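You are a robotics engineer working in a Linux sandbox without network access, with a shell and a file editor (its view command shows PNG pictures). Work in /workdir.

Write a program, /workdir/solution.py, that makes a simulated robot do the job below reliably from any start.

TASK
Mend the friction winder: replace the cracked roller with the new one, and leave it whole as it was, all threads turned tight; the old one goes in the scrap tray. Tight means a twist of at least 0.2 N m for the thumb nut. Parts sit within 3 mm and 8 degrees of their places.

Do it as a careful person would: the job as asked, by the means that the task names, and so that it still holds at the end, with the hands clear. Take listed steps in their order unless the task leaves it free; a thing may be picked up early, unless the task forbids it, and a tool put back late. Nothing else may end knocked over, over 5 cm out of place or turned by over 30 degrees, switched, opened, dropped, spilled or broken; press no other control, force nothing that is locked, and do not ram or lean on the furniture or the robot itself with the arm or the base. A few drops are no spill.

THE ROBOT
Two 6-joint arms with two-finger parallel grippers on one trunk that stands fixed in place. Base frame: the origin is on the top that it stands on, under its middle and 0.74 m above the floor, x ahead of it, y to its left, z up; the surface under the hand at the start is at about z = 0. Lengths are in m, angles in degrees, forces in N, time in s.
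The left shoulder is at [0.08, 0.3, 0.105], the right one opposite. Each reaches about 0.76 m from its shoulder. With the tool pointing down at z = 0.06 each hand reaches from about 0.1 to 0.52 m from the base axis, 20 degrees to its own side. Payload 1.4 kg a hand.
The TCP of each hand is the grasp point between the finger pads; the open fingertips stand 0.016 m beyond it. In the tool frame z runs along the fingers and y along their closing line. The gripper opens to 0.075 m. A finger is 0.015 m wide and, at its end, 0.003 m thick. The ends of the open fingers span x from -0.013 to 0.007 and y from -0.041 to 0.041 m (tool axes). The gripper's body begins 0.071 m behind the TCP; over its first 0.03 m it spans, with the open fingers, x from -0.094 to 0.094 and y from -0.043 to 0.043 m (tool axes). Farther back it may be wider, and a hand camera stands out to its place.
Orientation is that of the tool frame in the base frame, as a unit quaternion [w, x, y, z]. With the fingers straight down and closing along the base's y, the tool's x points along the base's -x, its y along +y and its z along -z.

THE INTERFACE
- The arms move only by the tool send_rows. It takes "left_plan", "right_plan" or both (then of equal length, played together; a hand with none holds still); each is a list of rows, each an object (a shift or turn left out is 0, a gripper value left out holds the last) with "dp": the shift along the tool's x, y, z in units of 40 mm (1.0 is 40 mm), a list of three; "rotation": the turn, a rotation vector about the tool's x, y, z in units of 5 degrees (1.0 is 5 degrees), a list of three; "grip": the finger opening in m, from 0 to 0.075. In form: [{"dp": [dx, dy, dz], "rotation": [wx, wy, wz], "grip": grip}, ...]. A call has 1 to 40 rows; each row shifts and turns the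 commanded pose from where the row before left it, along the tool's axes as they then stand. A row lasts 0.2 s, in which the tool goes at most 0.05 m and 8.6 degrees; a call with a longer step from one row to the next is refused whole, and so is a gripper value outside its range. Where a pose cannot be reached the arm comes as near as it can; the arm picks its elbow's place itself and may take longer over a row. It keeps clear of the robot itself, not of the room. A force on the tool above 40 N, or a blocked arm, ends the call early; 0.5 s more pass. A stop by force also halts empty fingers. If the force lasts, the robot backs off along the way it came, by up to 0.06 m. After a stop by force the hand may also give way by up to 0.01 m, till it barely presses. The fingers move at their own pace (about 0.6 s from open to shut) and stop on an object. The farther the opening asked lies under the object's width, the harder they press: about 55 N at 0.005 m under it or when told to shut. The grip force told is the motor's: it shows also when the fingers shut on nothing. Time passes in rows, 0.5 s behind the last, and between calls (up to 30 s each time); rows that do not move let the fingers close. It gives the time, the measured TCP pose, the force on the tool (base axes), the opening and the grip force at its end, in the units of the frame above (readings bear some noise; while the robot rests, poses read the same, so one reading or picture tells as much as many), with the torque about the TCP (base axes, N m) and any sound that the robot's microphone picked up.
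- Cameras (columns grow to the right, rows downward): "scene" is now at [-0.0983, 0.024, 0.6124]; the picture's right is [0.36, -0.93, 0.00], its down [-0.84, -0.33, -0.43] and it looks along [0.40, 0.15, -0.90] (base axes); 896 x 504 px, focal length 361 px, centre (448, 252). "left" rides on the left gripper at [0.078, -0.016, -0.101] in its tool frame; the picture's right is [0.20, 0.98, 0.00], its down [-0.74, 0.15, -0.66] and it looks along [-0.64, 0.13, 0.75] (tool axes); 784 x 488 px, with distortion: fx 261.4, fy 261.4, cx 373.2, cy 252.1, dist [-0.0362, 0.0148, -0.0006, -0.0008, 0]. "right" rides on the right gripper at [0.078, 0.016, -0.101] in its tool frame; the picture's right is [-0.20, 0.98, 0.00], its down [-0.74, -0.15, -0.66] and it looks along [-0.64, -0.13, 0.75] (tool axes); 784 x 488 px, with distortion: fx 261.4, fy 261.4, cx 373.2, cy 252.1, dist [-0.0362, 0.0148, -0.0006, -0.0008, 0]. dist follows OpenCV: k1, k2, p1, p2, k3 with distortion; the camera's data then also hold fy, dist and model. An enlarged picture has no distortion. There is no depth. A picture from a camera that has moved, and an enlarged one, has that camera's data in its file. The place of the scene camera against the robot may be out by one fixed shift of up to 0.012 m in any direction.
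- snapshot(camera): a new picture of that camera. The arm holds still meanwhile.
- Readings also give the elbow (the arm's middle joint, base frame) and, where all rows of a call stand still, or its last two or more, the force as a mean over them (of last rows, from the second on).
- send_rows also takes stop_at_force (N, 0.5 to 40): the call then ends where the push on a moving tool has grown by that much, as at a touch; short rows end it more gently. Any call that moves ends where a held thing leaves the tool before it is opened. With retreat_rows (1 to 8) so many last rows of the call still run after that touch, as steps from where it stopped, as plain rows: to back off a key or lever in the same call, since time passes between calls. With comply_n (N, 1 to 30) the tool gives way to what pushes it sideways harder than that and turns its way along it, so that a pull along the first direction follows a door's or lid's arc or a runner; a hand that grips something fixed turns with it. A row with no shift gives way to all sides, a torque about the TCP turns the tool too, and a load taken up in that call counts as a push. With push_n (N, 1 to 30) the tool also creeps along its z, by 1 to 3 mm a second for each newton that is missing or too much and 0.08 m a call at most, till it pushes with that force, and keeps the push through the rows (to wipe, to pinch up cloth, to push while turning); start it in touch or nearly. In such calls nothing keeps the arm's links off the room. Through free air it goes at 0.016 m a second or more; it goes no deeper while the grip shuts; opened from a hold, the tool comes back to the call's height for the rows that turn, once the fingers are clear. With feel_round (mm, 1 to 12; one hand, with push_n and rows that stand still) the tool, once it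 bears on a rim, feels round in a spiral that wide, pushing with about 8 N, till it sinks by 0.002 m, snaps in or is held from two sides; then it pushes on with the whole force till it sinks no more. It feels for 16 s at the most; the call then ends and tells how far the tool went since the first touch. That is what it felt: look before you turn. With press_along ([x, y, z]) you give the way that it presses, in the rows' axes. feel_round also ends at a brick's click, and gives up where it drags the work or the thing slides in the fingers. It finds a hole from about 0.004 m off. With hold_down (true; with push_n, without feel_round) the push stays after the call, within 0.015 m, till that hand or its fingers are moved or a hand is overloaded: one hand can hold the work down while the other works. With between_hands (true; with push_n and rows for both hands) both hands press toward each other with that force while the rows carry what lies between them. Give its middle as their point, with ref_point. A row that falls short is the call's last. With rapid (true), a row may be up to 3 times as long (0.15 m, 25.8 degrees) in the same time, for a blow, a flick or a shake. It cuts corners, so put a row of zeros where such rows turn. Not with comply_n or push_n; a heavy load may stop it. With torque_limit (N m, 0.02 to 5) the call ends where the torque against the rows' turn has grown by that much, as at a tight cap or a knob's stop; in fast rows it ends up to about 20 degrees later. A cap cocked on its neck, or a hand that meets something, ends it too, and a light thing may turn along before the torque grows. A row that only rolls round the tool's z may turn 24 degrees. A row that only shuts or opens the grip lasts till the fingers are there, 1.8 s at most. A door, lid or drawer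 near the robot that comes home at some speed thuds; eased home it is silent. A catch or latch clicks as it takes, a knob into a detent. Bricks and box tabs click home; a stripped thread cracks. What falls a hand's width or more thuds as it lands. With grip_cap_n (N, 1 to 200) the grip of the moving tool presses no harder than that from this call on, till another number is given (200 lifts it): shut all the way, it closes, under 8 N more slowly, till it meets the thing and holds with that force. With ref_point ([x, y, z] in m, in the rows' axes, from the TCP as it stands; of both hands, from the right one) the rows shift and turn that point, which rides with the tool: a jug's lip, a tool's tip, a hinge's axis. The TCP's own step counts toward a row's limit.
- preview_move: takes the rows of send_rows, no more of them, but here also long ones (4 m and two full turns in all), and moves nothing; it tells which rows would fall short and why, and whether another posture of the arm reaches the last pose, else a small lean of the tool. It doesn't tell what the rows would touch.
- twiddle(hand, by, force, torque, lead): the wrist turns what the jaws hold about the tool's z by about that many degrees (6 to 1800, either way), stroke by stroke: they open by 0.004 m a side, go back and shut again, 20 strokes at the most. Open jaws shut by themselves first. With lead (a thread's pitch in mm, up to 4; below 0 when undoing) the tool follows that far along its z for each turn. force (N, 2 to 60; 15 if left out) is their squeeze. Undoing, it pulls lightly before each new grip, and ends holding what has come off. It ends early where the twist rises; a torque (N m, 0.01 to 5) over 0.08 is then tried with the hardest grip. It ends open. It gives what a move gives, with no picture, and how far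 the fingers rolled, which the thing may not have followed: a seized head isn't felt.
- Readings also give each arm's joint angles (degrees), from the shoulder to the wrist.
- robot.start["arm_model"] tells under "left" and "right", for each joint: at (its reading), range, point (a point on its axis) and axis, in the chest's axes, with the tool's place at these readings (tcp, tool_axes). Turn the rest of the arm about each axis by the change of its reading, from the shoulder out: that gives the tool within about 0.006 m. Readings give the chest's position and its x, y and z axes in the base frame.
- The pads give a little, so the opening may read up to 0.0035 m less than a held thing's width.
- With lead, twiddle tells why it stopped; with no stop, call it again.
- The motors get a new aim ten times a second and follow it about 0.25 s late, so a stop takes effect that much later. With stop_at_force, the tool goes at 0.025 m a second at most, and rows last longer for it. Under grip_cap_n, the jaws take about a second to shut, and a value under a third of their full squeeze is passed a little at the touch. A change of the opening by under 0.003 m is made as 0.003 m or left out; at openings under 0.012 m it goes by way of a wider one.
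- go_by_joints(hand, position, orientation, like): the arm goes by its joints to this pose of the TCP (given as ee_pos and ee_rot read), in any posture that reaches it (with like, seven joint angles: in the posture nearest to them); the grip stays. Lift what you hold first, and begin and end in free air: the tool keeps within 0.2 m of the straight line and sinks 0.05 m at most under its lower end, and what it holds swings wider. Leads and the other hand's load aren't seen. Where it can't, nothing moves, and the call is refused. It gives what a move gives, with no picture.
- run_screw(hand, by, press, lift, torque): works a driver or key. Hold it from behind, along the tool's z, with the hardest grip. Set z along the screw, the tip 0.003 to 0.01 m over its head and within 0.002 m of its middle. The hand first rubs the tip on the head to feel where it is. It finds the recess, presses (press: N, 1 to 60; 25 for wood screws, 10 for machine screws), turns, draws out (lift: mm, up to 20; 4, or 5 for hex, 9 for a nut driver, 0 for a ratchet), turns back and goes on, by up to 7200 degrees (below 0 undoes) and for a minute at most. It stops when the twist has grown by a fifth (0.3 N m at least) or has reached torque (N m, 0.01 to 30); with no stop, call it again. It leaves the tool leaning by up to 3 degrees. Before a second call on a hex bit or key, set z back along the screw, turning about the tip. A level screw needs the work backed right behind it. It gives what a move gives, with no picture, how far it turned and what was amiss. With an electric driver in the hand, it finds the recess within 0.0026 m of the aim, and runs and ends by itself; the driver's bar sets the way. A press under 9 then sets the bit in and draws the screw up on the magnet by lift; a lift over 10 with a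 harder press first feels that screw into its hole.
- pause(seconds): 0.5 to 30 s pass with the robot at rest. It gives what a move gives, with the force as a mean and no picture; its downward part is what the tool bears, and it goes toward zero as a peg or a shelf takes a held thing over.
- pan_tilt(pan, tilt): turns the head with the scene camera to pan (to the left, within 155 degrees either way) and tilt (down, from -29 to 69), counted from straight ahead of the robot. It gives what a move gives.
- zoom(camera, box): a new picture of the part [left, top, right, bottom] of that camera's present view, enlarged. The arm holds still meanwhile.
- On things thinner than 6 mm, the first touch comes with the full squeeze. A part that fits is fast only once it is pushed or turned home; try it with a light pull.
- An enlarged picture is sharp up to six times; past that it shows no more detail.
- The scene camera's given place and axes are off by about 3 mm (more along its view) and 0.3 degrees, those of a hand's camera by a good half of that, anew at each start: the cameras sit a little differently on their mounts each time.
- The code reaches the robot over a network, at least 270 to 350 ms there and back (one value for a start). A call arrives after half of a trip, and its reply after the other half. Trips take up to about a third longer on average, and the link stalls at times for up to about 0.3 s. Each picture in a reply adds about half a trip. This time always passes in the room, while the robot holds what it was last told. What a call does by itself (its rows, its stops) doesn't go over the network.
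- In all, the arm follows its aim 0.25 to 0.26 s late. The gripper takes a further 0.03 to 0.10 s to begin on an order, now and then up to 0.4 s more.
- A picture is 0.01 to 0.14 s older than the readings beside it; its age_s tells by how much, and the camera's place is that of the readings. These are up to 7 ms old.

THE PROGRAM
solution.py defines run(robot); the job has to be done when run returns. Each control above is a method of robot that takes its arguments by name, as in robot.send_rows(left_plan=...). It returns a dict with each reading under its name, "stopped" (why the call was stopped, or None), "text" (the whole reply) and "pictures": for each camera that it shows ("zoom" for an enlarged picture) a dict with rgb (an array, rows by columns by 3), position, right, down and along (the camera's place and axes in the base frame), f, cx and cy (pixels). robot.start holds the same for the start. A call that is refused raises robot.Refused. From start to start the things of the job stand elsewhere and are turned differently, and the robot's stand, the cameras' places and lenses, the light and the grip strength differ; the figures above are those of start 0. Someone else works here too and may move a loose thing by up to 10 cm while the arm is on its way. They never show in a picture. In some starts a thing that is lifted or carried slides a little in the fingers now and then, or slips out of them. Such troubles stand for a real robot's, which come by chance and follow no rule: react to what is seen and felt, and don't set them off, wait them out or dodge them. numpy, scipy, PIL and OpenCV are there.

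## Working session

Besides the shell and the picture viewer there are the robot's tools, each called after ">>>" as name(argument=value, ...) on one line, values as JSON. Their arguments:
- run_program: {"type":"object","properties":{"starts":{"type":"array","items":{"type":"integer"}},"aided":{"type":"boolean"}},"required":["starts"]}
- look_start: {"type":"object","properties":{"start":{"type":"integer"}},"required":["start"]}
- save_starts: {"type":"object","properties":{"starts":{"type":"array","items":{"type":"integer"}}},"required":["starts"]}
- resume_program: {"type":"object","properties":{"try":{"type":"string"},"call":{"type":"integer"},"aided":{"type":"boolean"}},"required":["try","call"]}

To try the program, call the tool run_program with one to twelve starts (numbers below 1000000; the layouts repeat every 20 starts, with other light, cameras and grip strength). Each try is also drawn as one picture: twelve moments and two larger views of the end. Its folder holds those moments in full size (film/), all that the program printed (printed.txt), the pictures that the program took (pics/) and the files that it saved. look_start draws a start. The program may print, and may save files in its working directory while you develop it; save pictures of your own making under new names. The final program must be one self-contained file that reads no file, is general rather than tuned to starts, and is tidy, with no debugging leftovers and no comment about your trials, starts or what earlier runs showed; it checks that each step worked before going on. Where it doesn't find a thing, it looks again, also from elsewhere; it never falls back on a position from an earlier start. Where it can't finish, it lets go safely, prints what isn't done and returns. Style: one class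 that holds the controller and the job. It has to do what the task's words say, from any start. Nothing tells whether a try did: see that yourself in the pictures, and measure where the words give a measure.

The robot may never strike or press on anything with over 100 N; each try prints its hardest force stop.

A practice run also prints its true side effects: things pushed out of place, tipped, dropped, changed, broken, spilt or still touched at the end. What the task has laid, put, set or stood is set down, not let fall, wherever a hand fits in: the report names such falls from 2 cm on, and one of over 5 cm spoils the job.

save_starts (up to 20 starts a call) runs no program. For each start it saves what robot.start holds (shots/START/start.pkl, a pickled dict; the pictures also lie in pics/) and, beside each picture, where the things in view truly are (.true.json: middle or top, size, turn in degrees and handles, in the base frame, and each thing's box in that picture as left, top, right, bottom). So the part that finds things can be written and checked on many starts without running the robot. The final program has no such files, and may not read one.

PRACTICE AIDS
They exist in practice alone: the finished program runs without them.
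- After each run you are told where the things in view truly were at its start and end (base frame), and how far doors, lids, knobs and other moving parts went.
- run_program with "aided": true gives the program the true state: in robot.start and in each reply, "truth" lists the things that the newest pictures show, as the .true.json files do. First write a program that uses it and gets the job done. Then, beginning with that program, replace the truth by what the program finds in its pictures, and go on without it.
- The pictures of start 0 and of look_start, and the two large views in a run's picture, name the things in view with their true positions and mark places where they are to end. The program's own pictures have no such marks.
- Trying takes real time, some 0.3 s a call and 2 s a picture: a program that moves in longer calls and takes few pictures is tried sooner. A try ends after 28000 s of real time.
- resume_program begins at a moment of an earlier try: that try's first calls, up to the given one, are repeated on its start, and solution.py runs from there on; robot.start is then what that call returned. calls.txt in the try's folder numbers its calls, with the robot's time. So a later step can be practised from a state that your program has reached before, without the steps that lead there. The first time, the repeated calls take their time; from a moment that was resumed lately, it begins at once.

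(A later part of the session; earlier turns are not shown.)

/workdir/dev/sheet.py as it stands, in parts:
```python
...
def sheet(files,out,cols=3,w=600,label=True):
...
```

>>> run_program(starts=[41,42,43,44,45,47,49,50,54,55,56,58])

```text
start 41: the program ran to its end; ended at 1338 s after 745 calls; force stops 0; side effects: none; picture: runs/024_start41/film.png
truly, at the start (base frame, m): drive wheel middle [0.27, 0.22, 0.04], turned -90.0 degrees; bridge bar middle [0.27, 0.19, 0.044], turned -90.0 degrees; thumb nut middle [0.27, 0.292, 0.056], turned -90.0 degrees; thumb nut middle [0.27, 0.088, 0.056], turned -90.0 degrees; winder crank middle [0.27, 0.234, 0.077], turned -90.0 degrees; yarn cone middle [0.27, 0.146, 0.086], turned -90.0 degrees; winder scrap top [0.267, -0.075, 0.004], turned -97.0 degrees; yellow t-shirt middle [0.428, -0.336, 0.032], its own corners (two of the hem, then the upper outer ends) [[0.349, -0.34, 0.001], [0.421, -0.332, 0.001], [0.477, -0.434, 0.001], [0.373, -0.259, 0.001]], the middle of its top edge [0.512, -0.358, 0.005], 20% lying open; winder base middle [0.27, 0.19, 0.032], turned -90.0 degrees; leaflet middle [0.536, 0.485, 0.133], turned -93.0 degrees; spares tray middle [0.199, 0.416, 0.006], turned -98.0 degrees; scrap tray middle [0.267, -0.075, 0.014], turned -97.0 degrees
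truly, at the end (base frame, m): drive wheel middle [0.268, 0.22, 0.04], turned -90.0 degrees; bridge bar middle [0.268, 0.19, 0.044], turned -90.0 degrees; thumb nut middle [0.267, 0.291, 0.056], turned 55.0 degrees; thumb nut middle [0.269, 0.087, 0.056], turned 52.0 degrees; winder crank middle [0.268, 0.234, 0.077], turned -91.0 degrees; yarn cone middle [0.268, 0.146, 0.086], turned -88.0 degrees; cracked roller middle [0.273, -0.078, 0.015], turned -60.0 degrees; winder scrap top [0.267, -0.075, 0.004], turned -97.0 degrees; spares tray middle [0.199, 0.416, 0.006], turned -98.0 degrees; yellow t-shirt middle [0.428, -0.336, 0.032], its own corners (two of the hem, then the upper outer ends) [[0.349, -0.34, 0.001], [0.421, -0.332, 0.001], [0.477, -0.434, 0.001], [0.373, -0.259, 0.001]], the middle of its top edge [0.512, -0.358, 0.005], 20% lying open; winder base middle [0.268, 0.189, 0.032], turned -90.0 degrees; leaflet middle [0.536, 0.485, 0.133], turned -93.0 degrees

start 42: the program ran to its end; ended at 1344 s after 764 calls; force stops 0; side effects: none; picture: runs/024_start42/film.png
truly, at the start (base frame, m): drive wheel middle [0.27, 0.17, 0.04], turned -90.0 degrees; new roller middle [0.236, 0.369, 0.015], turned -116.0 degrees; bridge bar middle [0.27, 0.14, 0.044], turned -90.0 degrees; thumb nut middle [0.27, 0.242, 0.056], turned -90.0 degrees; thumb nut middle [0.27, 0.038, 0.056], turned -90.0 degrees; winder crank middle [0.27, 0.184, 0.077], turned -90.0 degrees; yarn cone middle [0.27, 0.096, 0.086], turned -90.0 degrees; cracked roller middle [0.27, 0.097, 0.025], turned -90.0 degrees; winder scrap top [0.279, -0.128, 0.004], turned -119.0 degrees; yellow t-shirt middle [0.428, -0.386, 0.032], its own corners (two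 of the hem, then the upper outer ends) [[0.349, -0.39, 0.001], [0.421, -0.382, 0.001], [0.477, -0.484, 0.001], [0.373, -0.309, 0.001]], the middle of its top edge [0.512, -0.408, 0.005], 20% lying open; leaflet middle [0.53, 0.301, 0.133], turned -87.0 degrees; spares tray middle [0.236, 0.369, 0.006], turned -116.0 degrees; winder base middle [0.27, 0.14, 0.032], turned -90.0 degrees; scrap tray middle [0.279, -0.128, 0.014], turned -119.0 degrees
truly, at the end (base frame, m): drive wheel middle [0.267, 0.17, 0.04], turned -89.0 degrees; new roller middle [0.268, 0.097, 0.025], turned 137.0 degrees; bridge bar middle [0.267, 0.141, 0.044], turned -89.0 degrees; thumb nut middle [0.266, 0.242, 0.056], turned 179.0 degrees; thumb nut middle [0.269, 0.038, 0.056], turned -20.0 degrees; winder crank middle [0.267, 0.184, 0.077], turned -89.0 degrees; yarn cone middle [0.268, 0.097, 0.086], turned -90.0 degrees; cracked roller middle [0.284, -0.136, 0.015], turned -61.0 degrees; winder scrap top [0.279, -0.128, 0.004], turned -119.0 degrees; spares tray middle [0.236, 0.369, 0.006], turned -116.0 degrees; yellow t-shirt middle [0.428, -0.386, 0.032], its own corners (two of the hem, then the upper outer ends) [[0.349, -0.39, 0.001], [0.421, -0.382, 0.001], [0.477, -0.484, 0.001], [0.373, -0.309, 0.001]], the middle of its top edge [0.512, -0.408, 0.005], 20% lying open
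self.move(*best[1], target, stride=30.0, grip=grip)
    ~~~~~~~~~^^^^^^^^^^^^^^^^^^^^^^^^^^^^^^^^^^^^^^^^^^
  File "solution.py", line 566, in move
    raise RuntimeError(f"the {self.hand.name} hand was held up: {stopped or 'it met something'}")
RuntimeError: the left hand was held up: out of reach

start 43: the program ran to its end; ended at 1327 s after 738 calls; force stops 0; side effects: none; picture: runs/024_start43/film.png
truly, at the start (base frame, m): drive wheel middle [0.22, 0.17, 0.04], turned -90.0 degrees; new roller middle [0.212, 0.363, 0.015], turned -103.0 degrees; bridge bar middle [0.22, 0.14, 0.044], turned -90.0 degrees; thumb nut middle [0.22, 0.242, 0.056], turned -90.0 degrees; thumb nut middle [0.22, 0.038, 0.056], turned -90.0 degrees; winder crank middle [0.22, 0.184, 0.077], turned -90.0 degrees; yarn cone middle [0.22, 0.096, 0.086], turned -90.0 degrees; winder scrap top [0.217, -0.115, 0.004], turned -98.0 degrees; yellow t-shirt middle [0.378, -0.386, 0.032], its own corners (two of the hem, then the upper outer ends) [[0.299, -0.39, 0.001], [0.371, -0.382, 0.001], [0.427, -0.484, 0.001], [0.323, -0.309, 0.001]], the middle of its top edge [0.462, -0.408, 0.005], 20% lying open; leaflet middle [0.53, 0.299, 0.133], turned -96.0 degrees; spares tray middle [0.212, 0.363, 0.006], turned -103.0 degrees; winder base middle [0.22, 0.14, 0.032], turned -90.0 degrees; scrap tray middle [0.217, -0.115, 0.014], turned -98.0 degrees; mini skein middle [0.81, -0.3, 0.037], turned -70.0 degrees
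truly, at the end (base frame, m): drive wheel middle [0.217, 0.17, 0.04], turned -89.0 degrees; new roller middle [0.218, 0.096, 0.025], turned 135.0 degrees; bridge bar middle [0.217, 0.14, 0.044], turned -89.0 degrees; thumb nut middle [0.215, 0.242, 0.056], turned 20.0 degrees; thumb nut middle [0.219, 0.038, 0.056], turned 55.0 degrees; winder crank middle [0.216, 0.184, 0.077], turned -90.0 degrees; yarn cone middle [0.218, 0.097, 0.086], turned -90.0 degrees; cracked roller middle [0.222, -0.121, 0.015], turned -68.0 degrees; winder scrap top [0.217, -0.115, 0.004], turned -98.0 degrees; spares tray middle [0.212, 0.363, 0.006], turned -103.0 degrees; yellow t-shirt middle [0.378, -0.386, 0.032], its own corners (two of the hem, then the upper outer ends) [[0.299, -0.39, 0.001], [0.371, -0.382, 0.001], [0.427, -0.484, 0.001], [0.323, -0.309, 0.001]], the middle of its top edge [0.462, -0.408, 0.005], 20% lying open; winder base middle [0.217, 0.14, 0.032], turned -89.0 degrees; scrap tray middle [0.217, -0.115, 0.014], turned -98.0 degrees
self.move(*best[1], target, stride=30.0, grip=grip)
    ~~~~~~~~~^^^^^^^^^^^^^^^^^^^^^^^^^^^^^^^^^^^^^^^^^^
  File "solution.py", line 566, in move
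    raise RuntimeError(f"the {self.hand.name} hand was held up: {stopped or 'it met something'}")
RuntimeError: the left hand was held up: out of reach

start 44: the program ran to its end; ended at 1303 s after 712 calls; force stops 0; side effects: none; picture: runs/024_start44/film.png
truly, at the start (base frame, m): drive wheel middle [0.27, 0.22, 0.04], turned -90.0 degrees; bridge bar middle [0.27, 0.19, 0.044], turned -90.0 degrees; thumb nut middle [0.27, 0.292, 0.056], turned -90.0 degrees; thumb nut middle [0.27, 0.088, 0.056], turned -90.0 degrees; winder crank middle [0.27, 0.234, 0.077], turned -90.0 degrees; yarn cone middle [0.27, 0.146, 0.086], turned -90.0 degrees; winder scrap top [0.193, -0.04, 0.004], turned -113.0 degrees; yellow t-shirt middle [0.428, -0.336, 0.032], its own corners (two of the hem, then the upper outer ends) [[0.349, -0.34, 0.001], [0.421, -0.332, 0.001], [0.477, -0.434, 0.001], [0.373, -0.259, 0.001]], the middle of its top edge [0.512, -0.358, 0.005], 20% lying open; leaflet middle [0.591, 0.351, 0.133], turned -92.0 degrees; winder base middle [0.27, 0.19, 0.032], turned -90.0 degrees; spares tray middle [0.211, 0.433, 0.006], turned -76.0 degrees; scrap tray middle [0.193, -0.04, 0.014], turned -113.0 degrees
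truly, at the end (base frame, m): drive wheel middle [0.27, 0.22, 0.04], turned -90.0 degrees; bridge bar middle [0.27, 0.19, 0.044], turned -90.0 degrees; thumb nut middle [0.269, 0.292, 0.056], turned 55.0 degrees; thumb nut middle [0.269, 0.088, 0.056], turned 176.0 degrees; winder crank middle [0.27, 0.234, 0.077], turned -91.0 degrees; yarn cone middle [0.269, 0.146, 0.086], turned -89.0 degrees; cracked roller middle [0.198, -0.043, 0.015], turned -67.0 degrees; winder scrap top [0.193, -0.04, 0.004], turned -113.0 degrees; spares tray middle [0.211, 0.432, 0.006], turned -76.0 degrees; winder base middle [0.269, 0.19, 0.032], turned -90.0 degrees; yellow t-shirt middle [0.428, -0.336, 0.032], its own corners (two of the hem, then the upper outer ends) [[0.349, -0.34, 0.001], [0.421, -0.332, 0.001], [0.477, -0.434, 0.001], [0.373, -0.259, 0.001]], the middle of its top edge [0.512, -0.358, 0.005], 20% lying open

start 45: the program ran to its end; ended at 1327 s after 755 calls; force stops 0; side effects: none; picture: runs/024_start45/film.png
truly, at the start (base frame, m): drive wheel middle [0.27, 0.17, 0.04], turned -90.0 degrees; new roller middle [0.221, 0.35, 0.015], turned -97.0 degrees; bridge bar middle [0.27, 0.14, 0.044], turned -90.0 degrees; thumb nut middle [0.27, 0.242, 0.056], turned -90.0 degrees; thumb nut middle [0.27, 0.038, 0.056], turned -90.0 degrees; winder crank middle [0.27, 0.184, 0.077], turned -90.0 degrees; yarn cone middle [0.27, 0.096, 0.086], turned -90.0 degrees; winder scrap top [0.19, -0.07, 0.004], turned 141.0 degrees; yellow t-shirt middle [0.428, -0.386, 0.032], its own corners (two of the hem, then the upper outer ends) [[0.349, -0.39, 0.001], [0.421, -0.382, 0.001], [0.477, -0.484, 0.001], [0.373, -0.309, 0.001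]], the middle of its top edge [0.512, -0.408, 0.005], 20% lying open; leaflet middle [0.531, 0.419, 0.133], turned -89.0 degrees; spares tray middle [0.221, 0.35, 0.006], turned -97.0 degrees; winder base middle [0.27, 0.14, 0.032], turned -90.0 degrees; scrap tray middle [0.19, -0.07, 0.014], turned 141.0 degrees
truly, at the end (base frame, m): drive wheel middle [0.269, 0.171, 0.04], turned -90.0 degrees; new roller middle [0.269, 0.097, 0.025], turned 141.0 degrees; bridge bar middle [0.269, 0.141, 0.044], turned -90.0 degrees; thumb nut middle [0.269, 0.243, 0.056], turned 72.0 degrees; thumb nut middle [0.269, 0.039, 0.056], turned 26.0 degrees; winder crank middle [0.269, 0.185, 0.077], turned -91.0 degrees; yarn cone middle [0.269, 0.097, 0.086], turned -90.0 degrees; cracked roller middle [0.194, -0.072, 0.015], turned -72.0 degrees; winder scrap top [0.19, -0.07, 0.004], turned 141.0 degrees; spares tray middle [0.221, 0.35, 0.006], turned -97.0 degrees; yellow t-shirt middle [0.428, -0.386, 0.032], its own corners (two of the hem, then the upper outer ends) [[0.349, -0.39, 0.001], [0.421, -0.382, 0.001], [0.477, -0.484, 0.001], [0.373, -0.309, 0.001]], the middle of its top edge [0.512, -0.408, 0.005], 20% lying open; leaflet middle [0.531, 0.419, 0.133], turned -89.0 degrees

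start 47: the program ran to its end; ended at 1351 s after 762 calls; force stops 0; side effects: none; picture: runs/024_start47/film.png
truly, at the start (base frame, m): drive wheel middle [0.27, 0.17, 0.04], turned -90.0 degrees; new roller middle [0.292, 0.359, 0.015], turned -94.0 degrees; bridge bar middle [0.27, 0.14, 0.044], turned -90.0 degrees; thumb nut middle [0.27, 0.242, 0.056], turned -90.0 degrees; thumb nut middle [0.27, 0.038, 0.056], turned -90.0 degrees; winder crank middle [0.27, 0.184, 0.077], turned -90.0 degrees; yarn cone middle [0.27, 0.096, 0.086], turned -90.0 degrees; winder scrap top [0.272, -0.099, 0.004], turned -97.0 degrees; yellow t-shirt middle [0.428, -0.386, 0.032], its own corners (two of the hem, then the upper outer ends) [[0.349, -0.39, 0.001], [0.421, -0.382, 0.001], [0.477, -0.484, 0.001], [0.373, -0.309, 0.001]], the middle of its top edge [0.512, -0.408, 0.005], 20% lying open; spares tray middle [0.292, 0.359, 0.006], turned -94.0 degrees; leaflet middle [0.596, 0.285, 0.133], turned -89.0 degrees; winder base middle [0.27, 0.14, 0.032], turned -90.0 degrees; scrap tray middle [0.272, -0.099, 0.014], turned -97.0 degrees
truly, at the end (base frame, m): drive wheel middle [0.269, 0.169, 0.04], turned -89.0 degrees; new roller middle [0.27, 0.095, 0.025], turned 158.0 degrees; bridge bar middle [0.27, 0.138, 0.044], turned -89.0 degrees; thumb nut middle [0.268, 0.241, 0.056], turned 67.0 degrees; thumb nut middle [0.271, 0.037, 0.056], turned -9.0 degrees; winder crank middle [0.269, 0.183, 0.077], turned -90.0 degrees; yarn cone middle [0.27, 0.095, 0.086], turned -90.0 degrees; cracked roller middle [0.277, -0.104, 0.015], turned -60.0 degrees; winder scrap top [0.272, -0.099, 0.004], turned -97.0 degrees; spares tray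 middle [0.293, 0.358, 0.006], turned -94.0 degrees; yellow t-shirt middle [0.428, -0.386, 0.032], its own corners (two of the hem, then the upper outer ends) [[0.349, -0.39, 0.001], [0.421, -0.382, 0.001], [0.477, -0.484, 0.001], [0.373, -0.309, 0.001]], the middle of its top edge [0.512, -0.408, 0.005], 20% lying open; winder base middle [0.27, 0.139, 0.032], turned -89.0 degrees

start 49: the program ran to its end; ended at 1438 s after 761 calls; force stops 0; side effects: none; picture: runs/024_start49/film.png
truly, at the start (base frame, m): drive wheel middle [0.22, 0.17, 0.04], turned -90.0 degrees; new roller middle [0.208, 0.363, 0.015], turned -78.0 degrees; bridge bar middle [0.22, 0.14, 0.044], turned -90.0 degrees; thumb nut middle [0.22, 0.242, 0.056], turned -90.0 degrees; thumb nut middle [0.22, 0.038, 0.056], turned -90.0 degrees; winder crank middle [0.22, 0.184, 0.077], turned -90.0 degrees; yarn cone middle [0.22, 0.096, 0.086], turned -90.0 degrees; winder scrap top [0.207, -0.133, 0.004], turned -123.0 degrees; yellow t-shirt middle [0.378, -0.386, 0.032], its own corners (two of the hem, then the upper outer ends) [[0.299, -0.39, 0.001], [0.371, -0.382, 0.001], [0.427, -0.484, 0.001], [0.323, -0.309, 0.001]], the middle of its top edge [0.462, -0.408, 0.005], 20% lying open; leaflet middle [0.514, 0.424, 0.133], turned -94.0 degrees; spares tray middle [0.208, 0.363, 0.006], turned -78.0 degrees; winder base middle [0.22, 0.14, 0.032], turned -90.0 degrees; scrap tray middle [0.207, -0.133, 0.014], turned -123.0 degrees; mini skein middle [0.81, -0.3, 0.037], turned -70.0 degrees
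truly, at the end (base frame, m): drive wheel middle [0.259, 0.168, 0.04], turned -110.0 degrees; bridge bar middle [0.249, 0.141, 0.044], turned -111.0 degrees; thumb nut middle [0.285, 0.236, 0.056], turned -25.0 degrees; thumb nut middle [0.212, 0.045, 0.056], turned -11.0 degrees; winder crank middle [0.264, 0.181, 0.077], turned -111.0 degrees; yarn cone middle [0.233, 0.1, 0.086], turned -96.0 degrees; cracked roller middle [0.212, -0.137, 0.015], turned -70.0 degrees; winder scrap top [0.207, -0.133, 0.004], turned -123.0 degrees; spares tray middle [0.207, 0.364, 0.006], turned -78.0 degrees; yellow t-shirt middle [0.378, -0.386, 0.032], its own corners (two of the hem, then the upper outer ends) [[0.299, -0.39, 0.001], [0.371, -0.382, 0.001], [0.427, -0.484, 0.001], [0.323, -0.309, 0.001]], the middle of its top edge [0.462, -0.408, 0.005], 20% lying open; leaflet middle [0.514, 0.424, 0.133], turned -94.0 degrees; winder base middle [0.249, 0.14, 0.032], turned -111.0 degrees
Mishap: the left hand was held up: it met something.
Mishap: the left hand was held up: it met something.

start 50: the program ran to its end; ended at 670 s after 360 calls; force stops 0; side effects: none; picture: runs/024_start50/film.png
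truly, at the start (base frame, m): drive wheel middle [0.27, 0.22, 0.04], turned -90.0 degrees; bridge bar middle [0.27, 0.19, 0.044], turned -90.0 degrees; thumb nut middle [0.27, 0.292, 0.056], turned -90.0 degrees; thumb nut middle [0.27, 0.088, 0.056], turned -90.0 degrees; winder crank middle [0.27, 0.234, 0.077], turned -90.0 degrees; yarn cone middle [0.27, 0.146, 0.086], turned -90.0 degrees; winder scrap top [0.285, -0.076, 0.004], turned -84.0 degrees; yellow t-shirt middle [0.428, -0.336, 0.032], its own corners (two of the hem, then the upper outer ends) [[0.349, -0.34, 0.001], [0.421, -0.332, 0.001], [0.477, -0.434, 0.001], [0.373, -0.259, 0.001]], the middle of its top edge [0.512, -0.358, 0.005], 20% lying open; leaflet middle [0.553, 0.36, 0.133], turned -85.0 degrees; winder base middle [0.27, 0.19, 0.032], turned -90.0 degrees; spares tray middle [0.216, 0.415, 0.006], turned -112.0 degrees; scrap tray middle [0.285, -0.076, 0.014], turned -84.0 degrees
truly, at the end (base frame, m): drive wheel middle [0.269, 0.22, 0.04], turned -90.0 degrees; new roller middle [0.216, 0.415, 0.015], turned -112.0 degrees; bridge bar middle [0.269, 0.19, 0.044], turned -89.0 degrees; thumb nut middle [0.278, -0.008, 0.008], turned -77.0 degrees; winder crank middle [0.377, 0.246, 0.022], turned -105.0 degrees; yarn cone middle [0.144, 0.151, 0.037], turned -105.0 degrees; cracked roller middle [0.269, 0.146, 0.025], turned -89.0 degrees; winder scrap top [0.285, -0.081, 0.004], turned -84.0 degrees; scrap tray middle [0.285, -0.081, 0.014], turned -84.0 degrees; winder base middle [0.269, 0.19, 0.032], turned -89.0 degrees; yellow t-shirt middle [0.428, -0.336, 0.032], its own corners (two of the hem, then the upper outer ends) [[0.349, -0.34, 0.001], [0.421, -0.332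, 0.001], [0.477, -0.434, 0.001], [0.373, -0.259, 0.001]], the middle of its top edge [0.512, -0.358, 0.005], 20% lying open; spares tray middle [0.216, 0.415, 0.006], turned -112.0 degrees
Mishap: the cone-end nut has left the fingers.
Mishap: the cone-end nut wasn't found.
Mishap: the cone-end nut isn't where it was.
Mishap: the cone-end nut isn't where it was.
Mishap: the cone-end nut isn't where it was.
Mishap: the cone-end nut isn't where it was.
       ~~~~^^^
  File "solution.py", line 1308, in body
    m.persist(step,m.parts[n]); m.checkpoint('%02d'%i)
    ~~~~~~~~~^^^^^^^^^^^^^^^^^
  File "solution.py", line 1200, in persist
    raise RuntimeError("the same step failed again and again")
RuntimeError: the same step failed again and again

start 54: the program ran to its end; ended at 1570 s after 880 calls; force stops 0; side effects: none; picture: runs/024_start54/film.png
truly, at the start (base frame, m): drive wheel middle [0.27, 0.07, 0.04], turned -90.0 degrees; new roller middle [0.276, 0.262, 0.015], turned -122.0 degrees; bridge bar middle [0.27, 0.04, 0.044], turned -90.0 degrees; thumb nut middle [0.27, 0.142, 0.056], turned -90.0 degrees; thumb nut middle [0.27, -0.062, 0.056], turned -90.0 degrees; winder crank middle [0.27, 0.084, 0.077], turned -90.0 degrees; yarn cone middle [0.27, -0.004, 0.086], turned -90.0 degrees; winder scrap top [0.287, -0.201, 0.004], turned -54.0 degrees; leaflet middle [0.53, 0.242, 0.133], turned -86.0 degrees; spares tray middle [0.276, 0.262, 0.006], turned -122.0 degrees; scrap tray middle [0.287, -0.201, 0.014], turned -54.0 degrees; yellow t-shirt middle [0.428, -0.486, 0.032], its own corners (two of the hem, then the upper outer ends) [[0.349, -0.49, 0.001], [0.421, -0.482, 0.001], [0.477, -0.584, 0.001], [0.373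, -0.409, 0.001]], the middle of its top edge [0.512, -0.508, 0.005], 20% lying open; winder base middle [0.27, 0.04, 0.032], turned -90.0 degrees
truly, at the end (base frame, m): drive wheel middle [0.271, 0.07, 0.04], turned -90.0 degrees; new roller middle [0.27, -0.004, 0.025], turned 158.0 degrees; bridge bar middle [0.271, 0.04, 0.044], turned -90.0 degrees; thumb nut middle [0.271, 0.142, 0.056], turned 73.0 degrees; thumb nut middle [0.27, -0.062, 0.056], turned -66.0 degrees; winder crank middle [0.271, 0.084, 0.077], turned -91.0 degrees; yarn cone middle [0.27, -0.004, 0.086], turned -76.0 degrees; cracked roller middle [0.299, -0.22, 0.015], turned -67.0 degrees; winder scrap top [0.287, -0.201, 0.004], turned -54.0 degrees; yellow t-shirt middle [0.428, -0.486, 0.032], its own corners (two of the hem, then the upper outer ends) [[0.349, -0.49, 0.001], [0.421, -0.482, 0.001], [0.477, -0.584, 0.001], [0.373, -0.409, 0.001]], the middle of its top edge [0.512, -0.508, 0.005], 20% lying open; spares tray middle [0.276, 0.261, 0.006], turned -122.0 degrees; scrap tray middle [0.287, -0.201, 0.014], turned -54.0 degrees
Mishap: the left hand was held up: it met something.
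Mishap: the bar doesn't go on.

start 55: the program ran to its end; ended at 1326 s after 716 calls; force stops 0; side effects: none; picture: runs/024_start55/film.png
truly, at the start (base frame, m): drive wheel middle [0.22, 0.22, 0.04], turned -90.0 degrees; new roller middle [0.188, 0.425, 0.015], turned -71.0 degrees; bridge bar middle [0.22, 0.19, 0.044], turned -90.0 degrees; thumb nut middle [0.22, 0.292, 0.056], turned -90.0 degrees; thumb nut middle [0.22, 0.088, 0.056], turned -90.0 degrees; winder crank middle [0.22, 0.234, 0.077], turned -90.0 degrees; yarn cone middle [0.22, 0.146, 0.086], turned -90.0 degrees; winder scrap top [0.178, -0.035, 0.004], turned 163.0 degrees; yellow t-shirt middle [0.378, -0.336, 0.032], its own corners (two of the hem, then the upper outer ends) [[0.299, -0.34, 0.001], [0.371, -0.332, 0.001], [0.427, -0.434, 0.001], [0.323, -0.259, 0.001]], the middle of its top edge [0.462, -0.358, 0.005], 20% lying open; leaflet middle [0.553, 0.355, 0.133], turned -89.0 degrees; winder base middle [0.22, 0.19, 0.032], turned -90.0 degrees; spares tray middle [0.188, 0.425, 0.006], turned -71.0 degrees; scrap tray middle [0.178, -0.035, 0.014], turned 163.0 degrees; mini skein middle [0.81, -0.25, 0.037], turned -70.0 degrees
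truly, at the end (base frame, m): drive wheel middle [0.22, 0.22, 0.04], turned -90.0 degrees; bridge bar middle [0.22, 0.19, 0.044], turned -90.0 degrees; thumb nut middle [0.22, 0.293, 0.056], turned 53.0 degrees; thumb nut middle [0.22, 0.089, 0.056], turned 55.0 degrees; winder crank middle [0.22, 0.234, 0.077], turned -90.0 degrees; yarn cone middle [0.22, 0.147, 0.086], turned -90.0 degrees; cracked roller middle [0.181, -0.037, 0.015], turned -69.0 degrees; winder scrap top [0.178, -0.035, 0.004], turned 163.0 degrees; spares tray middle [0.188, 0.425, 0.006], turned -71.0 degrees; yellow t-shirt middle [0.378, -0.336, 0.032], its own corners (two of the hem, then the upper outer ends) [[0.299, -0.34, 0.001], [0.371, -0.332, 0.001], [0.427, -0.434, 0.001], [0.323, -0.259, 0.001]], the middle of its top edge [0.462, -0.358, 0.005], 20% lying open; winder base middle [0.22, 0.191, 0.032], turned -90.0 degrees

start 56: the program ran to its end; ended at 1241 s after 697 calls; force stops 0; side effects: none; picture: runs/024_start56/film.png
truly, at the start (base frame, m): drive wheel middle [0.22, 0.17, 0.04], turned -90.0 degrees; new roller middle [0.186, 0.366, 0.015], turned -95.0 degrees; bridge bar middle [0.22, 0.14, 0.044], turned -90.0 degrees; thumb nut middle [0.22, 0.242, 0.056], turned -90.0 degrees; thumb nut middle [0.22, 0.038, 0.056], turned -90.0 degrees; winder crank middle [0.22, 0.184, 0.077], turned -90.0 degrees; yarn cone middle [0.22, 0.096, 0.086], turned -90.0 degrees; winder scrap top [0.157, -0.132, 0.004], turned -70.0 degrees; yellow t-shirt middle [0.378, -0.386, 0.032], its own corners (two of the hem, then the upper outer ends) [[0.299, -0.39, 0.001], [0.371, -0.382, 0.001], [0.427, -0.484, 0.001], [0.323, -0.309, 0.001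]], the middle of its top edge [0.462, -0.408, 0.005], 20% lying open; leaflet middle [0.48, 0.291, 0.133], turned -107.0 degrees; spares tray middle [0.186, 0.366, 0.006], turned -95.0 degrees; winder base middle [0.22, 0.14, 0.032], turned -90.0 degrees; scrap tray middle [0.157, -0.132, 0.014], turned -70.0 degrees; mini skein middle [0.81, -0.3, 0.037], turned -70.0 degrees
truly, at the end (base frame, m): drive wheel middle [0.217, 0.169, 0.04], turned -88.0 degrees; new roller middle [0.218, 0.097, 0.025], turned 126.0 degrees; bridge bar middle [0.218, 0.14, 0.044], turned -89.0 degrees; thumb nut middle [0.216, 0.242, 0.056], turned 69.0 degrees; thumb nut middle [0.22, 0.038, 0.056], turned 77.0 degrees; winder crank middle [0.217, 0.183, 0.077], turned -89.0 degrees; yarn cone middle [0.219, 0.096, 0.086], turned -90.0 degrees; cracked roller middle [0.16, -0.137, 0.015], turned -76.0 degrees; winder scrap top [0.157, -0.132, 0.004], turned -70.0 degrees; spares tray middle [0.186, 0.366, 0.006], turned -95.0 degrees; yellow t-shirt middle [0.378, -0.386, 0.032], its own corners (two of the hem, then the upper outer ends) [[0.299, -0.39, 0.001], [0.371, -0.382, 0.001], [0.427, -0.484, 0.001], [0.323, -0.309, 0.001]], the middle of its top edge [0.462, -0.408, 0.005], 20% lying open; scrap tray middle [0.157, -0.132, 0.014], turned -70.0 degrees; winder base middle [0.218, 0.14, 0.032], turned -89.0 degrees; leaflet middle [0.48, 0.291, 0.133], turned -107.0 degrees
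self.move(*best[1], target, stride=30.0, grip=grip)
    ~~~~~~~~~^^^^^^^^^^^^^^^^^^^^^^^^^^^^^^^^^^^^^^^^^^
  File "solution.py", line 566, in move
    raise RuntimeError(f"the {self.hand.name} hand was held up: {stopped or 'it met something'}")
RuntimeError: the left hand was held up: out of reach

start 58: the program ran to its end; ended at 1314 s after 690 calls; force stops 0; side effects: none; picture: runs/024_start58/film.png
truly, at the start (base frame, m): drive wheel middle [0.22, 0.17, 0.04], turned -90.0 degrees; bridge bar middle [0.22, 0.14, 0.044], turned -90.0 degrees; thumb nut middle [0.22, 0.242, 0.056], turned -90.0 degrees; thumb nut middle [0.22, 0.038, 0.056], turned -90.0 degrees; winder crank middle [0.22, 0.184, 0.077], turned -90.0 degrees; yarn cone middle [0.22, 0.096, 0.086], turned -90.0 degrees; winder scrap top [0.188, -0.128, 0.004], turned -97.0 degrees; yellow t-shirt middle [0.378, -0.386, 0.032], its own corners (two of the hem, then the upper outer ends) [[0.299, -0.39, 0.001], [0.371, -0.382, 0.001], [0.427, -0.484, 0.001], [0.323, -0.309, 0.001]], the middle of its top edge [0.462, -0.408, 0.005], 20% lying open; leaflet middle [0.544, 0.444, 0.133], turned -91.0 degrees; spares tray middle [0.225, 0.382, 0.006], turned -108.0 degrees; winder base middle [0.22, 0.14, 0.032], turned -90.0 degrees; scrap tray middle [0.188, -0.128, 0.014], turned -97.0 degrees; mini skein middle [0.81, -0.3, 0.037], turned -70.0 degrees
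truly, at the end (base frame, m): drive wheel middle [0.22, 0.17, 0.04], turned -90.0 degrees; new roller middle [0.22, 0.096, 0.025], turned 132.0 degrees; bridge bar middle [0.22, 0.14, 0.044], turned -89.0 degrees; thumb nut middle [0.219, 0.242, 0.056], turned 38.0 degrees; thumb nut middle [0.221, 0.038, 0.056], turned 27.0 degrees; winder crank middle [0.22, 0.184, 0.077], turned -90.0 degrees; yarn cone middle [0.22, 0.096, 0.086], turned -90.0 degrees; cracked roller middle [0.193, -0.133, 0.015], turned -74.0 degrees; winder scrap top [0.188, -0.128, 0.004], turned -97.0 degrees; spares tray middle [0.225, 0.382, 0.006], turned -108.0 degrees; yellow t-shirt middle [0.378, -0.386, 0.032], its own corners (two of the hem, then the upper outer ends) [[0.299, -0.39, 0.001], [0.371, -0.382, 0.001], [0.427, -0.484, 0.001], [0.323, -0.309, 0.001]], the middle of its top edge [0.462, -0.408, 0.005], 20% lying open; leaflet middle [0.544, 0.444, 0.133], turned -91.0 degrees; winder base middle [0.22, 0.14, 0.032], turned -89.0 degrees; scrap tray middle [0.188, -0.128, 0.014], turned -97.0 degrees
```

```bash
cd /workdir && python3 dev/sum.py 024 | sed 's/\[park c[a-z]*\] heard: pop; //g; s/locate cracked roller True[^;]*//' | cut -c1-900; for s in 49; do echo == $s; grep -n -B12 -A3 MISHAP runs/024_start$s/log.txt | cut -c1-170; done
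```

```text
024_start41 cone pull 15; crank pull 14; [park crank] grasp v14 0.79 [ 0.2  0.1  2.3 -0.3 -4.9  0.3] err [0. 0. 0.]; [fit bar] grasp v77 0.98 [ 0.1 -0.   3.6 -0.  -0.8 -0.1] err [0. 0. 0.]; [fit crank-end nut] feel; [fit crank] heard: snap; [fit cone] heard: snap
024_start42 cone pull 9; crank pull 15; locate cracked roller False s v61 0.40 n181 [ 0.  -0.2 -0.8  2.1 -0.4  2.4]; [fit crank-end nut] feel; [fit crank] heard: snap; [fit cone] heard: snap
024_start43 cone pull 8; crank pull 16; ; [fit crank] heard: snap; [fit cone] heard: snap
024_start44 cone pull 11; crank pull 12; [fit crank] heard: snap; [fit cone] heard: snap
024_start45 cone pull 13; crank pull 7; [fit cone-end nut] feel; [fit crank-end nut] feel; [fit crank] heard: snap; [fit cone] heard: snap
024_start47 cone pull 14; crank pull 13; [fit bar] feel; locate cone-end nut True s v81 0.64 n106 [-4.6 -1.9  1.9 -0.4  0.4  0. ]; [fit cone-end nut] feel; [fit crank-end nut] feel; [fit crank] heard: snap; [fit cone] heard: snap
024_start49 cone pull 12; crank pull 14; [park cone-end nut] MISHAP the left hand was held up: it met something; [fit new roller] feel; locate crank-end nut True s v112 0.62 n103 [-15.3  -6.8  -1.   -0.2  -0.6  -0. ]; [fit crank-end nut] feel; locate crank True s v131 0.80 n185 [-10.5  -5.5   0.4  -0.1   0.6   0.9]; [fit crank] heard: snap; locate cone True s v138 0.84 n257 [-7.4 -4.8  0.9 -0.2  0.2 -0. ]; [fit cone] heard: snap
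024_start50 cone pull 8; crank pull 8; [park cone-end nut] stopped in row 5 (left hand): the held thing left the tool; the commanded pose i; [park cone-end nut] MISHAP the cone-end nut has left the fingers; [park cone-end nut] MISHAP the cone-end nut wasn't found; locate cone-end nut False s v74 0.25 n106 [ 3.7 -0.5 -1.5  0.3 -0.6  0.2]; [park cone-end nut] MISHAP the cone-end nut isn't where it was; locate cone-end nut False s v81 0.31 n96 [-0.2 -2.  -0.8 -0.4 -0.5  0.2]; [park cone-end nut] MISHAP the cone-end nut isn't where it was; locate cone-end nut False s v91 0.28 n106 [ 2.6 -3.5 -2.   0.4  0.7 -0.1]; [park cone-end nut] MISHAP the cone-end nut isn't where it was; locate cone-end nut False s v98 0.31 n94 [-1.3 -1.9  0.9  0.2  0.9  0.1]; [park cone-end nut] MISHAP the cone-end nut isn't where it was
024_start54 cone pull 13; crank pull 14; [scrap cracked roller] MISHAP the left hand was held up: it met something; locate cracked roller False s v66 0.29 n181 [ 1.6 -3.  -0.2  0.3 -0.4  2.2]; locate bar True s v79 0.80 n486 [ 5.8 -6.3 -1.  -1.7 -2.7 -0.1]; [fit bar] feel; [fit bar] grasp v85 0.75 [-8.5 -0.6 -2.3 -0.2 -0.8  1.1] err [0. 0. 0.]; [fit bar] feel; [fit bar] grasp v88 0.78 [-14.7  -0.1  -0.4   0.1   0.3   0.3] err [0. 0. 0.]; [fit bar] feel; [fit bar] MISHAP the bar doesn't go on; [fit bar] feel; [fit crank-end nut] feel; locate crank True s v138 0.86 n196 [-5.7 -0.9 -1.   0.   0.9  0.6]; [fit crank] heard: snap; [fit cone] heard: snap
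024_start55 cone pull 12; crank pull 10; [fit new roller] feel; [fit crank-end nut] feel; [fit crank] heard: snap; [fit cone] heard: snap
024_start56 cone pull 13; crank pull 10; ; [fit crank-end nut] feel; [fit crank] heard: snap; [fit cone] heard: snap
024_start58 cone pull 16; crank pull 10; [fit crank-end nut] grasp v101 0.44 [-0.1  0.  -0.1 -0.   0.3  0. ] err [0. 0. 0.]; [fit crank] heard: snap; [fit cone] heard: snap
== 49
210-      . 182 t356 n2 [ -2.6 -98.3  65.3] y-150.4 l1.2 lag [ 2.7 -3.5  2.5 -1.  -0.8  0.3] Fz 0 Tz 0.08 w40.0 
211-      . 183 t357 n2 [ -2.8 -98.7  65.7] y-150.7 l1.2 lag [ 2.9 -3.1  2.1 -1.  -0.5  0.6] Fz -0 Tz -0.06 w40.0 
212-      . 184 t358 n2 [ -1.8 -98.2  66.4] y-150.2 l1.1 lag [ 1.9 -3.6  1.5 -0.9 -0.5  0.2] Fz -2 Tz -0.01 w40.0 
213-      . 185 t360 n2 [ -1.7 -98.1  67.7] y-150.0 l0.8 lag [ 1.8 -3.7  0.2 -0.7 -0.4 -0.1] Fz -2 Tz -0.01 w40.0 
214-      . 186 t361 n2 [ -1.8 -98.3  68.2] y-150.0 l0.8 lag [ 1.9 -3.5 -0.3 -0.7 -0.5 -0.1] Fz -2 Tz 0.01 w40.0 
215-      . 187 t362 n2 [ -3.8 -94.4  68.1] y-149.7 l1.8 lag [ 2.  -3.9 -0.1 -1.  -0.3 -0.2] Fz 1 Tz -0.06 w24.4 
216-      . 188 t368 n24 [ -3.9 -97.2  70.3] y28.3 l1.3 lag [  7.9 -12.1  -2.1  -2.7  -1.4   2.1] Fz 2 Tz -0.07 w24.4 
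217-      . 189 t370 n4 [ -4.9 -96.7  70.2] y27.5 l1.4 lag [ 1.  -0.5  0.1 -0.1  0.1  0.7] Fz 0 Tz 0.07 w24.4 
218-      . 190 t371 n2 [  -0.4 -102.7   73.7] y27.5 l0.8 lag [-3.7  5.4 -3.1  1.1  1.3  0.7] Fz -0 Tz -0.01 w39.6 
219-      . 191 t375 n14 [  14.8 -124.8   76.9] y-150.6 l6.3 lag [-15.5  22.7  -7.7   5.3   3.4   0.3] Fz 1 Tz 0.02 w39.2 
220-  take_bearings False a v35 0.08 n654 [-1.3  2.3  1.2 -0.4  0.3 -0.3] s v35 0.10 n606 [-1.6  1.4  0.1 -1.1 -0.9  5.3] 
221-      . 193 t379 n8 [  12.9 -122.6   76.5] y-151.1 l6.3 lag [-13.6  20.6  -7.3   5.    3.8   0.8] Fz -0 Tz 0.06 w38.9 
222:MISHAP the left hand was held up: it met something
223-recover
224-      . 194 t380 n4 [   2.7 -102.8  113.8] y-150.7 l1.0 lag [ 10.8 -19.6   7.   -5.6  -2.9  -0.2] Fz 0 Tz -0.02 w39.2 
225:MISHAP the left hand was held up: it met something
226-recover
227-      . 195 t382 n4 [   2.4 -102.3  159.1] y-150.5 l1.0 lag [ 0.3 -0.5 -0.3 -0.   0.  -0.2] Fz -1 Tz -0.01 w39.2 
228-      . 196 t389 n28 [  1.1  57.8 169.1] y-19.7 l4.6 lag [-1.1  2.1  0.8 -0.1 -0.3  0.2] Fz 1 Tz 0.01 w50.3 
```

```bash
cd /workdir && sed -n 186,209p runs/024_start49/log.txt | cut -c1-170; sed -n 229,243p runs/024_start49/log.txt | cut -c1-170; echo; grep -n -B3 -A3 "MISHAP the left" runs/024_start54/log.txt | cut -c1-170; grep -B2 Traceback runs/024_start4[23]/log.txt | cut -c1-330
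```

```text
 set_down crank-end nut
      . 164 t321 n3 [ 71.7 162.9  26.6] y-90.4 l0.7 lag [-0.   0.2 -0.4  0.  -0.2  0.2] Fz 0 Tz 0.03 w24.4 
  lower
      . 165 t323 n3 [ 71.3 163.2  22.1] y-90.5 l0.6 lag [ 0.4 -0.1  0.5  0.  -0.   0.3] Fz 0 Tz -0.01 w24.4 
      . 166 t324 n2 [ 70.8 163.   19.2] y-90.5 l0.6 lag [ 0.9  0.2 -0.6  0.  -0.   0.3] Fz 4 Tz 0.00 w24.4 
      . 167 t326 n2 [ 71.  163.5  19.2] y-90.5 l0.6 lag [ 0.6 -0.4 -4.6  0.  -0.   0.3] Fz 6 Tz -0.04 w24.4 
      . 168 t327 n2 [ 70.9 163.5  19.4] y-90.5 l0.6 lag [ 0.1 -0.  -0.2 -0.  -0.   0. ] Fz 2 Tz 0.05 w24.4 
      . 169 t328 n2 [ 70.2 163.7  18.1] y-90.5 l0.6 lag [ 0.8 -0.2  1.1 -0.1 -0.1  0. ] Fz -0 Tz -0.01 w39.6 
      . 170 t330 n3 [ 67.8 164.4  41.3] y-90.5 l0.8 lag [ 2.5 -0.7  2.7  0.1 -0.2 -0. ] Fz -2 Tz 0.01 w39.6 
  locate crank-end nut True s v32 0.65 n106 [-0.4 -0.3  0.3  0.4  0.3 -0. ] 
CHECKPOINT 02 171
park cone-end nut
 unscrew cone-end nut
  reach_for cone-end nut
      . 172 t336 n21 [   2.  -101.    92.6] y-149.8 l0.4 lag [-2.  -0.9 -0.1 -0.4 -0.1 -0.2] Fz -1 Tz 0.04 w39.6 
   take_bearings True a v33 0.91 n869 [ 0.4 -0.2  1.8  0.5  0.4 -0.1] 
      . 174 t338 n3 [  -0.3 -103.8   77.6] y-150.5 l0.4 lag [ 0.2  2.  -2.1  0.3  0.3  0.4] Fz 0 Tz -0.01 w39.6 
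      . 175 t339 n3 [  -0.6 -101.4   68. ] y-150.0 l0.1 lag [ 0.6 -0.4 -0.5  0.1  0.1 -0.1] Fz -0 Tz -0.02 w39.6 
      . 176 t341 n2 [  -0.1 -101.7   67.1] y-150.1 l0.2 lag [-0.5  0.3  0.9  0.1  0.   0.1] Fz 0 Tz 0.01 w24.8 
      . 177 t346 n23 [   1.6 -102.4   68. ] y29.3 l0.6 lag [-1.6  0.4 -0.3 -0.2  0.5  0.6] Fz 3 Tz -0.06 w24.8 
      . 178 t347 n1 [   1.9 -102.3   67.9] y29.2 l0.6 lag [-0.3 -0.1  0.1  0.2  0.2  0.1] Fz 0 Tz 0.00 w24.8 
      . 179 t349 n2 [   1.3 -102.2   66.5] y29.2 l0.7 lag [ 0.3 -0.2  1.4 -0.1 -0.   0.1] Fz 0 Tz -0.02 w39.6 
      . 180 t353 n14 [ -2.9 -98.1  64.8] y-148.7 l1.2 lag [ 3.1 -3.7  3.  -0.7 -1.1 -1.4] Fz -0 Tz 0.05 w40.0 
  take_bearings False a v34 0.07 n697 [-0.3  1.  -0.8  0.3 -0.2 -0.1] s v34 0.11 n649 [ 1.3  1.9  0.7 -0.  -1.1  4.6] 
 take_bearings False a v36 0.09 n1357 [ 0.3  1.2 -0.6  0.   0.1 -0.3] s v36 0.12 n1378 [-5.9  2.9  4.4 -2.2 -0.9  1.3] 
 get_oriented
      . 198 t392 n2 [ -2.   58.7 212.5] y-20.0 l19.0 lag [ 3.3 -0.7  1.5  0.2 -0.9 -0.3] Fz -4 Tz -0.03 w50.3 
      . 199 t398 n25 [-101.8  381.   172.1] y75.0 l1.1 lag [-0.4  0.7 -2.  -0.3  1.  -0.1] Fz 0 Tz -0.01 w50.3 
  survey
   find_winder False s v38 0.51 n1459 [ -1.6 -37.5  -4.2  -0.    0.3   0.2] s v38 0.55 n1471 [ 1.2 35.2 -3.4  0.2 -0.2  0.3] 
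   find_winder False s v40 0.49 n1464 [ -0.5 -37.5  -3.7  -0.    0.2   0.5] s v40 0.52 n1474 [ 0.4 34.9 -3.4  0.4 -0.2  0.7] 
   find_winder True s v42 0.51 n1454 [ -1.9 -37.2  -3.9  -0.1   0.3  -0.1] s v42 0.66 n1465 [-8.2 43.6 15.3  0.2  0.9 -0.2] 
   find_tray True 
      . 209 t415 n22 [-14.4 113.7 168.2] y-16.3 l4.9 lag [-0.9 -1.5  1.8  0.4 -0.2 -0.6] Fz 1 Tz 0.05 w50.3 
  take_bearings True s v43 0.87 n1361 [-10.8  15.3   1.4   0.6  -0.8   1.3] 
      . 211 t419 n6 [-23.3  56.2 170.5] y2.2 l4.4 lag [ 2.2 -0.8 -0.6 -0.5 -0.4  0.5] Fz -1 Tz -0.05 w50.3 
  take_bearings True s v44 0.90 n1364 [-0.1 -0.7  0.5  0.  -0.1 -0.1] 
      . 213 t425 n16 [  0.8  -0.5 171.4] y-64.2 l5.3 lag [-0.5  0.8 -1.4  0.5 -0.  -0.7] Fz -1 Tz 0.00 w50.3 
  take_bearings True a v45 0.88 n1216 [0.5 0.6 0.4 0.2 0.3 0. ] 

384- find_tray True 
385- check_grasp  a v60 0.88 n148 [-0.  0.  0. -0.  0. -0.] 
386-      . 341 t616 n1 [  24.3 -254.1   84.6] y-66.7 l27.7 lag [ -1.3   6.  -14.8   2.5   1.    0.1] Fz -1 Tz 0.01 w35.0 
387:MISHAP the left hand was held up: it met something
388-recover
389-      . 342 t617 n4 [  23.  -250.7  119.5] y-66.6 l30.8 lag [ 1.4 -3.3 10.2 -1.7 -0.7 -0. ] Fz -3 Tz 0.03 w35.0 
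390-      . 343 t623 n23 [  2.   57.4 170.7] y-35.7 l5.6 lag [-1.7  2.6 -0.8  0.6  0.2  0.1] Fz 1 Tz -0.04 w35.0 
runs/024_start42/log.txt-      . 763 t1338 n2 [  2.2  60.  212.9] y-16.2 l14.5 lag [ 0.3 -1.8  2.9 -0.1 -0.2 -0.3] Fz 2 Tz 0.07 w48.8 
runs/024_start42/log.txt-      . 764 t1344 n27 [-159.6  394.2  178. ] y74.9 l3.0 lag [ 0.  0.  0. -0. -0.  0.] Fz 1 Tz 0.01 w48.8 ['left hand out of reach, approached as far as the arm can: row 27 (row 27: joint 4 at its end (1 is at the shoulder); short by 0.005 m and 3.0 degrees)']
runs/024_start42/log.txt:Traceback (most recent call last):
--
runs/024_start43/log.txt-      . 737 t1321 n2 [ -1.6  58.3 214.3] y-20.6 l19.7 lag [ 0.9 -1.9  2.2 -0.3 -0.6 -0.5] Fz -2 Tz -0.03 w49.0 
runs/024_start43/log.txt-      . 738 t1327 n26 [-99.1 381.2 176.8] y75.6 l3.8 lag [ 0.  0.  0. -0. -0. -0.] Fz 0 Tz 0.02 w49.0 ['left hand out of reach, approached as far as the arm can: row 26 (row 26: joint 4 at its end (1 is at the shoulder); short by 0.005 m and 3.0 degrees)']
runs/024_start43/log.txt:Traceback (most recent call last):
```

```bash
cd /workdir/dev && cat sheet.py; python3 - <<'EOF'
from sheet import sheet
import cv2
r='../runs/024_start49/'
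sheet([cv2.imread(r+f) for f in ('v033.png','v034.png','v035.png','film/08_%s'%[x for x in __import__('os').listdir(r+'film') if x.startswith('08')][0][3:])],'/tmp/s.png',2,560)
EOF
ls ../runs/024_start49/film
```

```text
import sys,cv2,numpy as np
def sheet(files,out,cols=3,w=600,label=True):
    ims=[]
    for f in files:
        im=cv2.imread(f) if isinstance(f,str) else f
        im=cv2.resize(im,(w,int(im.shape[0]*w/im.shape[1])),interpolation=cv2.INTER_AREA)
        if label and isinstance(f,str): cv2.putText(im,f.split('/')[-1][:-4],(3,14),0,0.5,(0,255,255),1)
        ims.append(im)
    h=max(i.shape[0] for i in ims); rows=(len(ims)+cols-1)//cols
    S=np.zeros((rows*h,cols*w,3),np.uint8)
    for k,i in enumerate(ims): S[(k//cols)*h:(k//cols)*h+i.shape[0],(k%cols)*w:(k%cols+1)*w]=i
    cv2.imwrite(out,S)
if __name__=='__main__':
    sheet(sys.argv[4:],sys.argv[1],int(sys.argv[2]),int(sys.argv[3]))
00_0s.png
01_53s.png
02_88s.png
03_154s.png
04_220s.png
05_346s.png
06_491s.png
07_721s.png
08_843s.png
09_1045s.png
10_1224s.png
11_1438s.png
```

View /tmp/s.png

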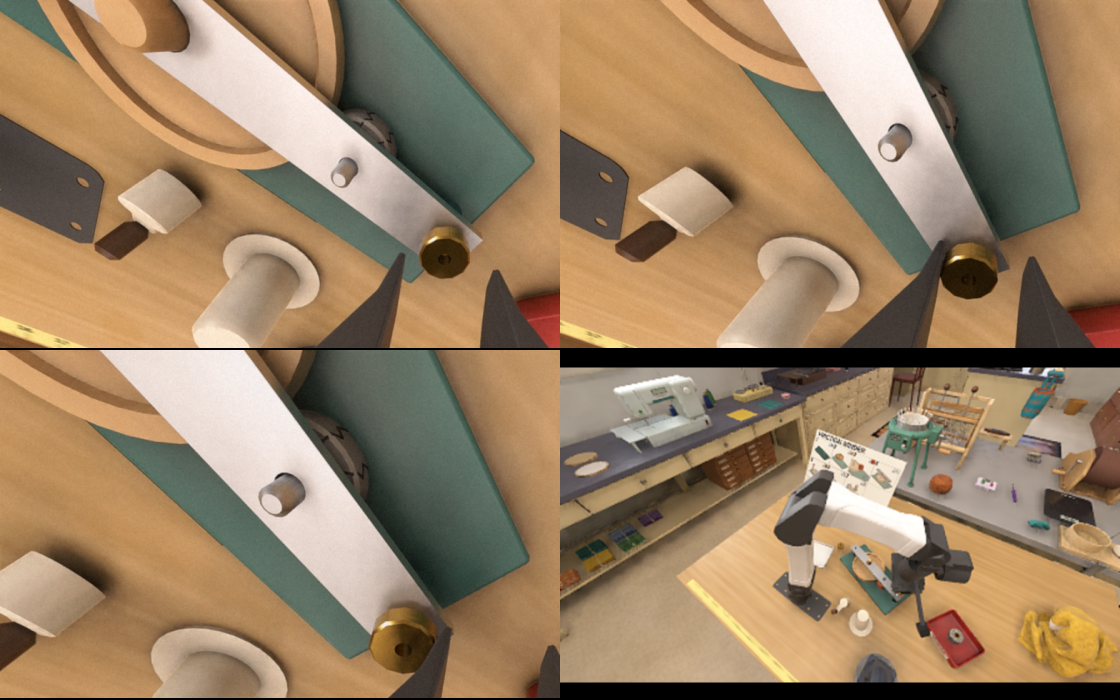

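```bash
cd /workdir && grep -A45 "has left the fingers" runs/024_start50/log.txt | grep -v '^      \.' | head -14| cut -c1-260; echo; grep -A400 "^fit bar" runs/024_start54/log.txt | grep -v '^      \.' | head -34 | cut -c1-190 | grep -v bearings; cd dev; python3 - <<'EOF'
from sheet import sheet
r='../runs/024_start50/'; q='../runs/024_start54/'
sheet([r+'v050.png',r+'v057.png',r+'v058.png',q+'v079.png',q+'v085.png',q+'v088.png'],'/tmp/s.png',3,500)
EOF
```

```text
MISHAP the cone-end nut has left the fingers
recover
 take_bearings True a v48 0.94 n1410 [ 0.   0.5 -0.   0.   0.1  0. ] 
park cone-end nut
 seek cone-end nut
  take_bearings True a v49 0.95 n699 [ 0.   0.3 -0.4 -0.1 -0.1 -0. ] 
  spot cone-end nut False 
  spot cone-end nut False s v52 0.49 n83 [-3.9  4.2 -0.7 -0.5 -0.4  0.4] 
  take_bearings True a v53 0.92 n1391 [ 0.3 -1.   0.3  0.1  0.1  0.2] 
  spot cone-end nut False s v55 0.49 n107 [-0.6  7.1  5.5 -0.9  1.5 -5. ] 
  spot cone-end nut False s v57 0.49 n83 [-3.8  4.4 -0.8 -0.5 -0.6 -2.8] 
  take_bearings True a v58 0.90 n1137 [-0.5 -0.3  0.7 -0.1 -0.  -0. ] 
  spot cone-end nut False 
  spot cone-end nut False 

fit bar
 reach_for bar
  locate bar True s v79 0.80 n486 [ 5.8 -6.3 -1.  -1.7 -2.7 -0.1] 
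 check_grasp  a v80 0.78 n415 [-1.1 -0.3 -0.9  0.5  0.3 -1.1] 
 put_on bar
  line_up bar
   check_grasp  a v82 0.77 n416 [-1.   0.1 -0.   0.1 -0.3  0.1] 
  lower
  feel
  draw_off bar
  line_up bar
   check_grasp  a v85 0.72 n316 [-0.7 -0.2 -1.1 -0.2  0.3  0.8] s v85 0.75 n331 [-8.5 -0.6 -2.3 -0.2 -0.8  1.1] 
  lower
  feel
  draw_off bar
  line_up bar
   check_grasp  a v88 0.69 n312 [-1.1  0.1 -0.1 -0.1  0.8  0.1] s v88 0.78 n344 [-14.7  -0.1  -0.4   0.1   0.3   0.3] 
  lower
  feel
  draw_off bar
  line_up bar
   check_grasp  a v91 0.78 n345 [-1.   0.   0.1 -0.   0.5  0. ] 
  lower
  feel
  draw_off bar
```

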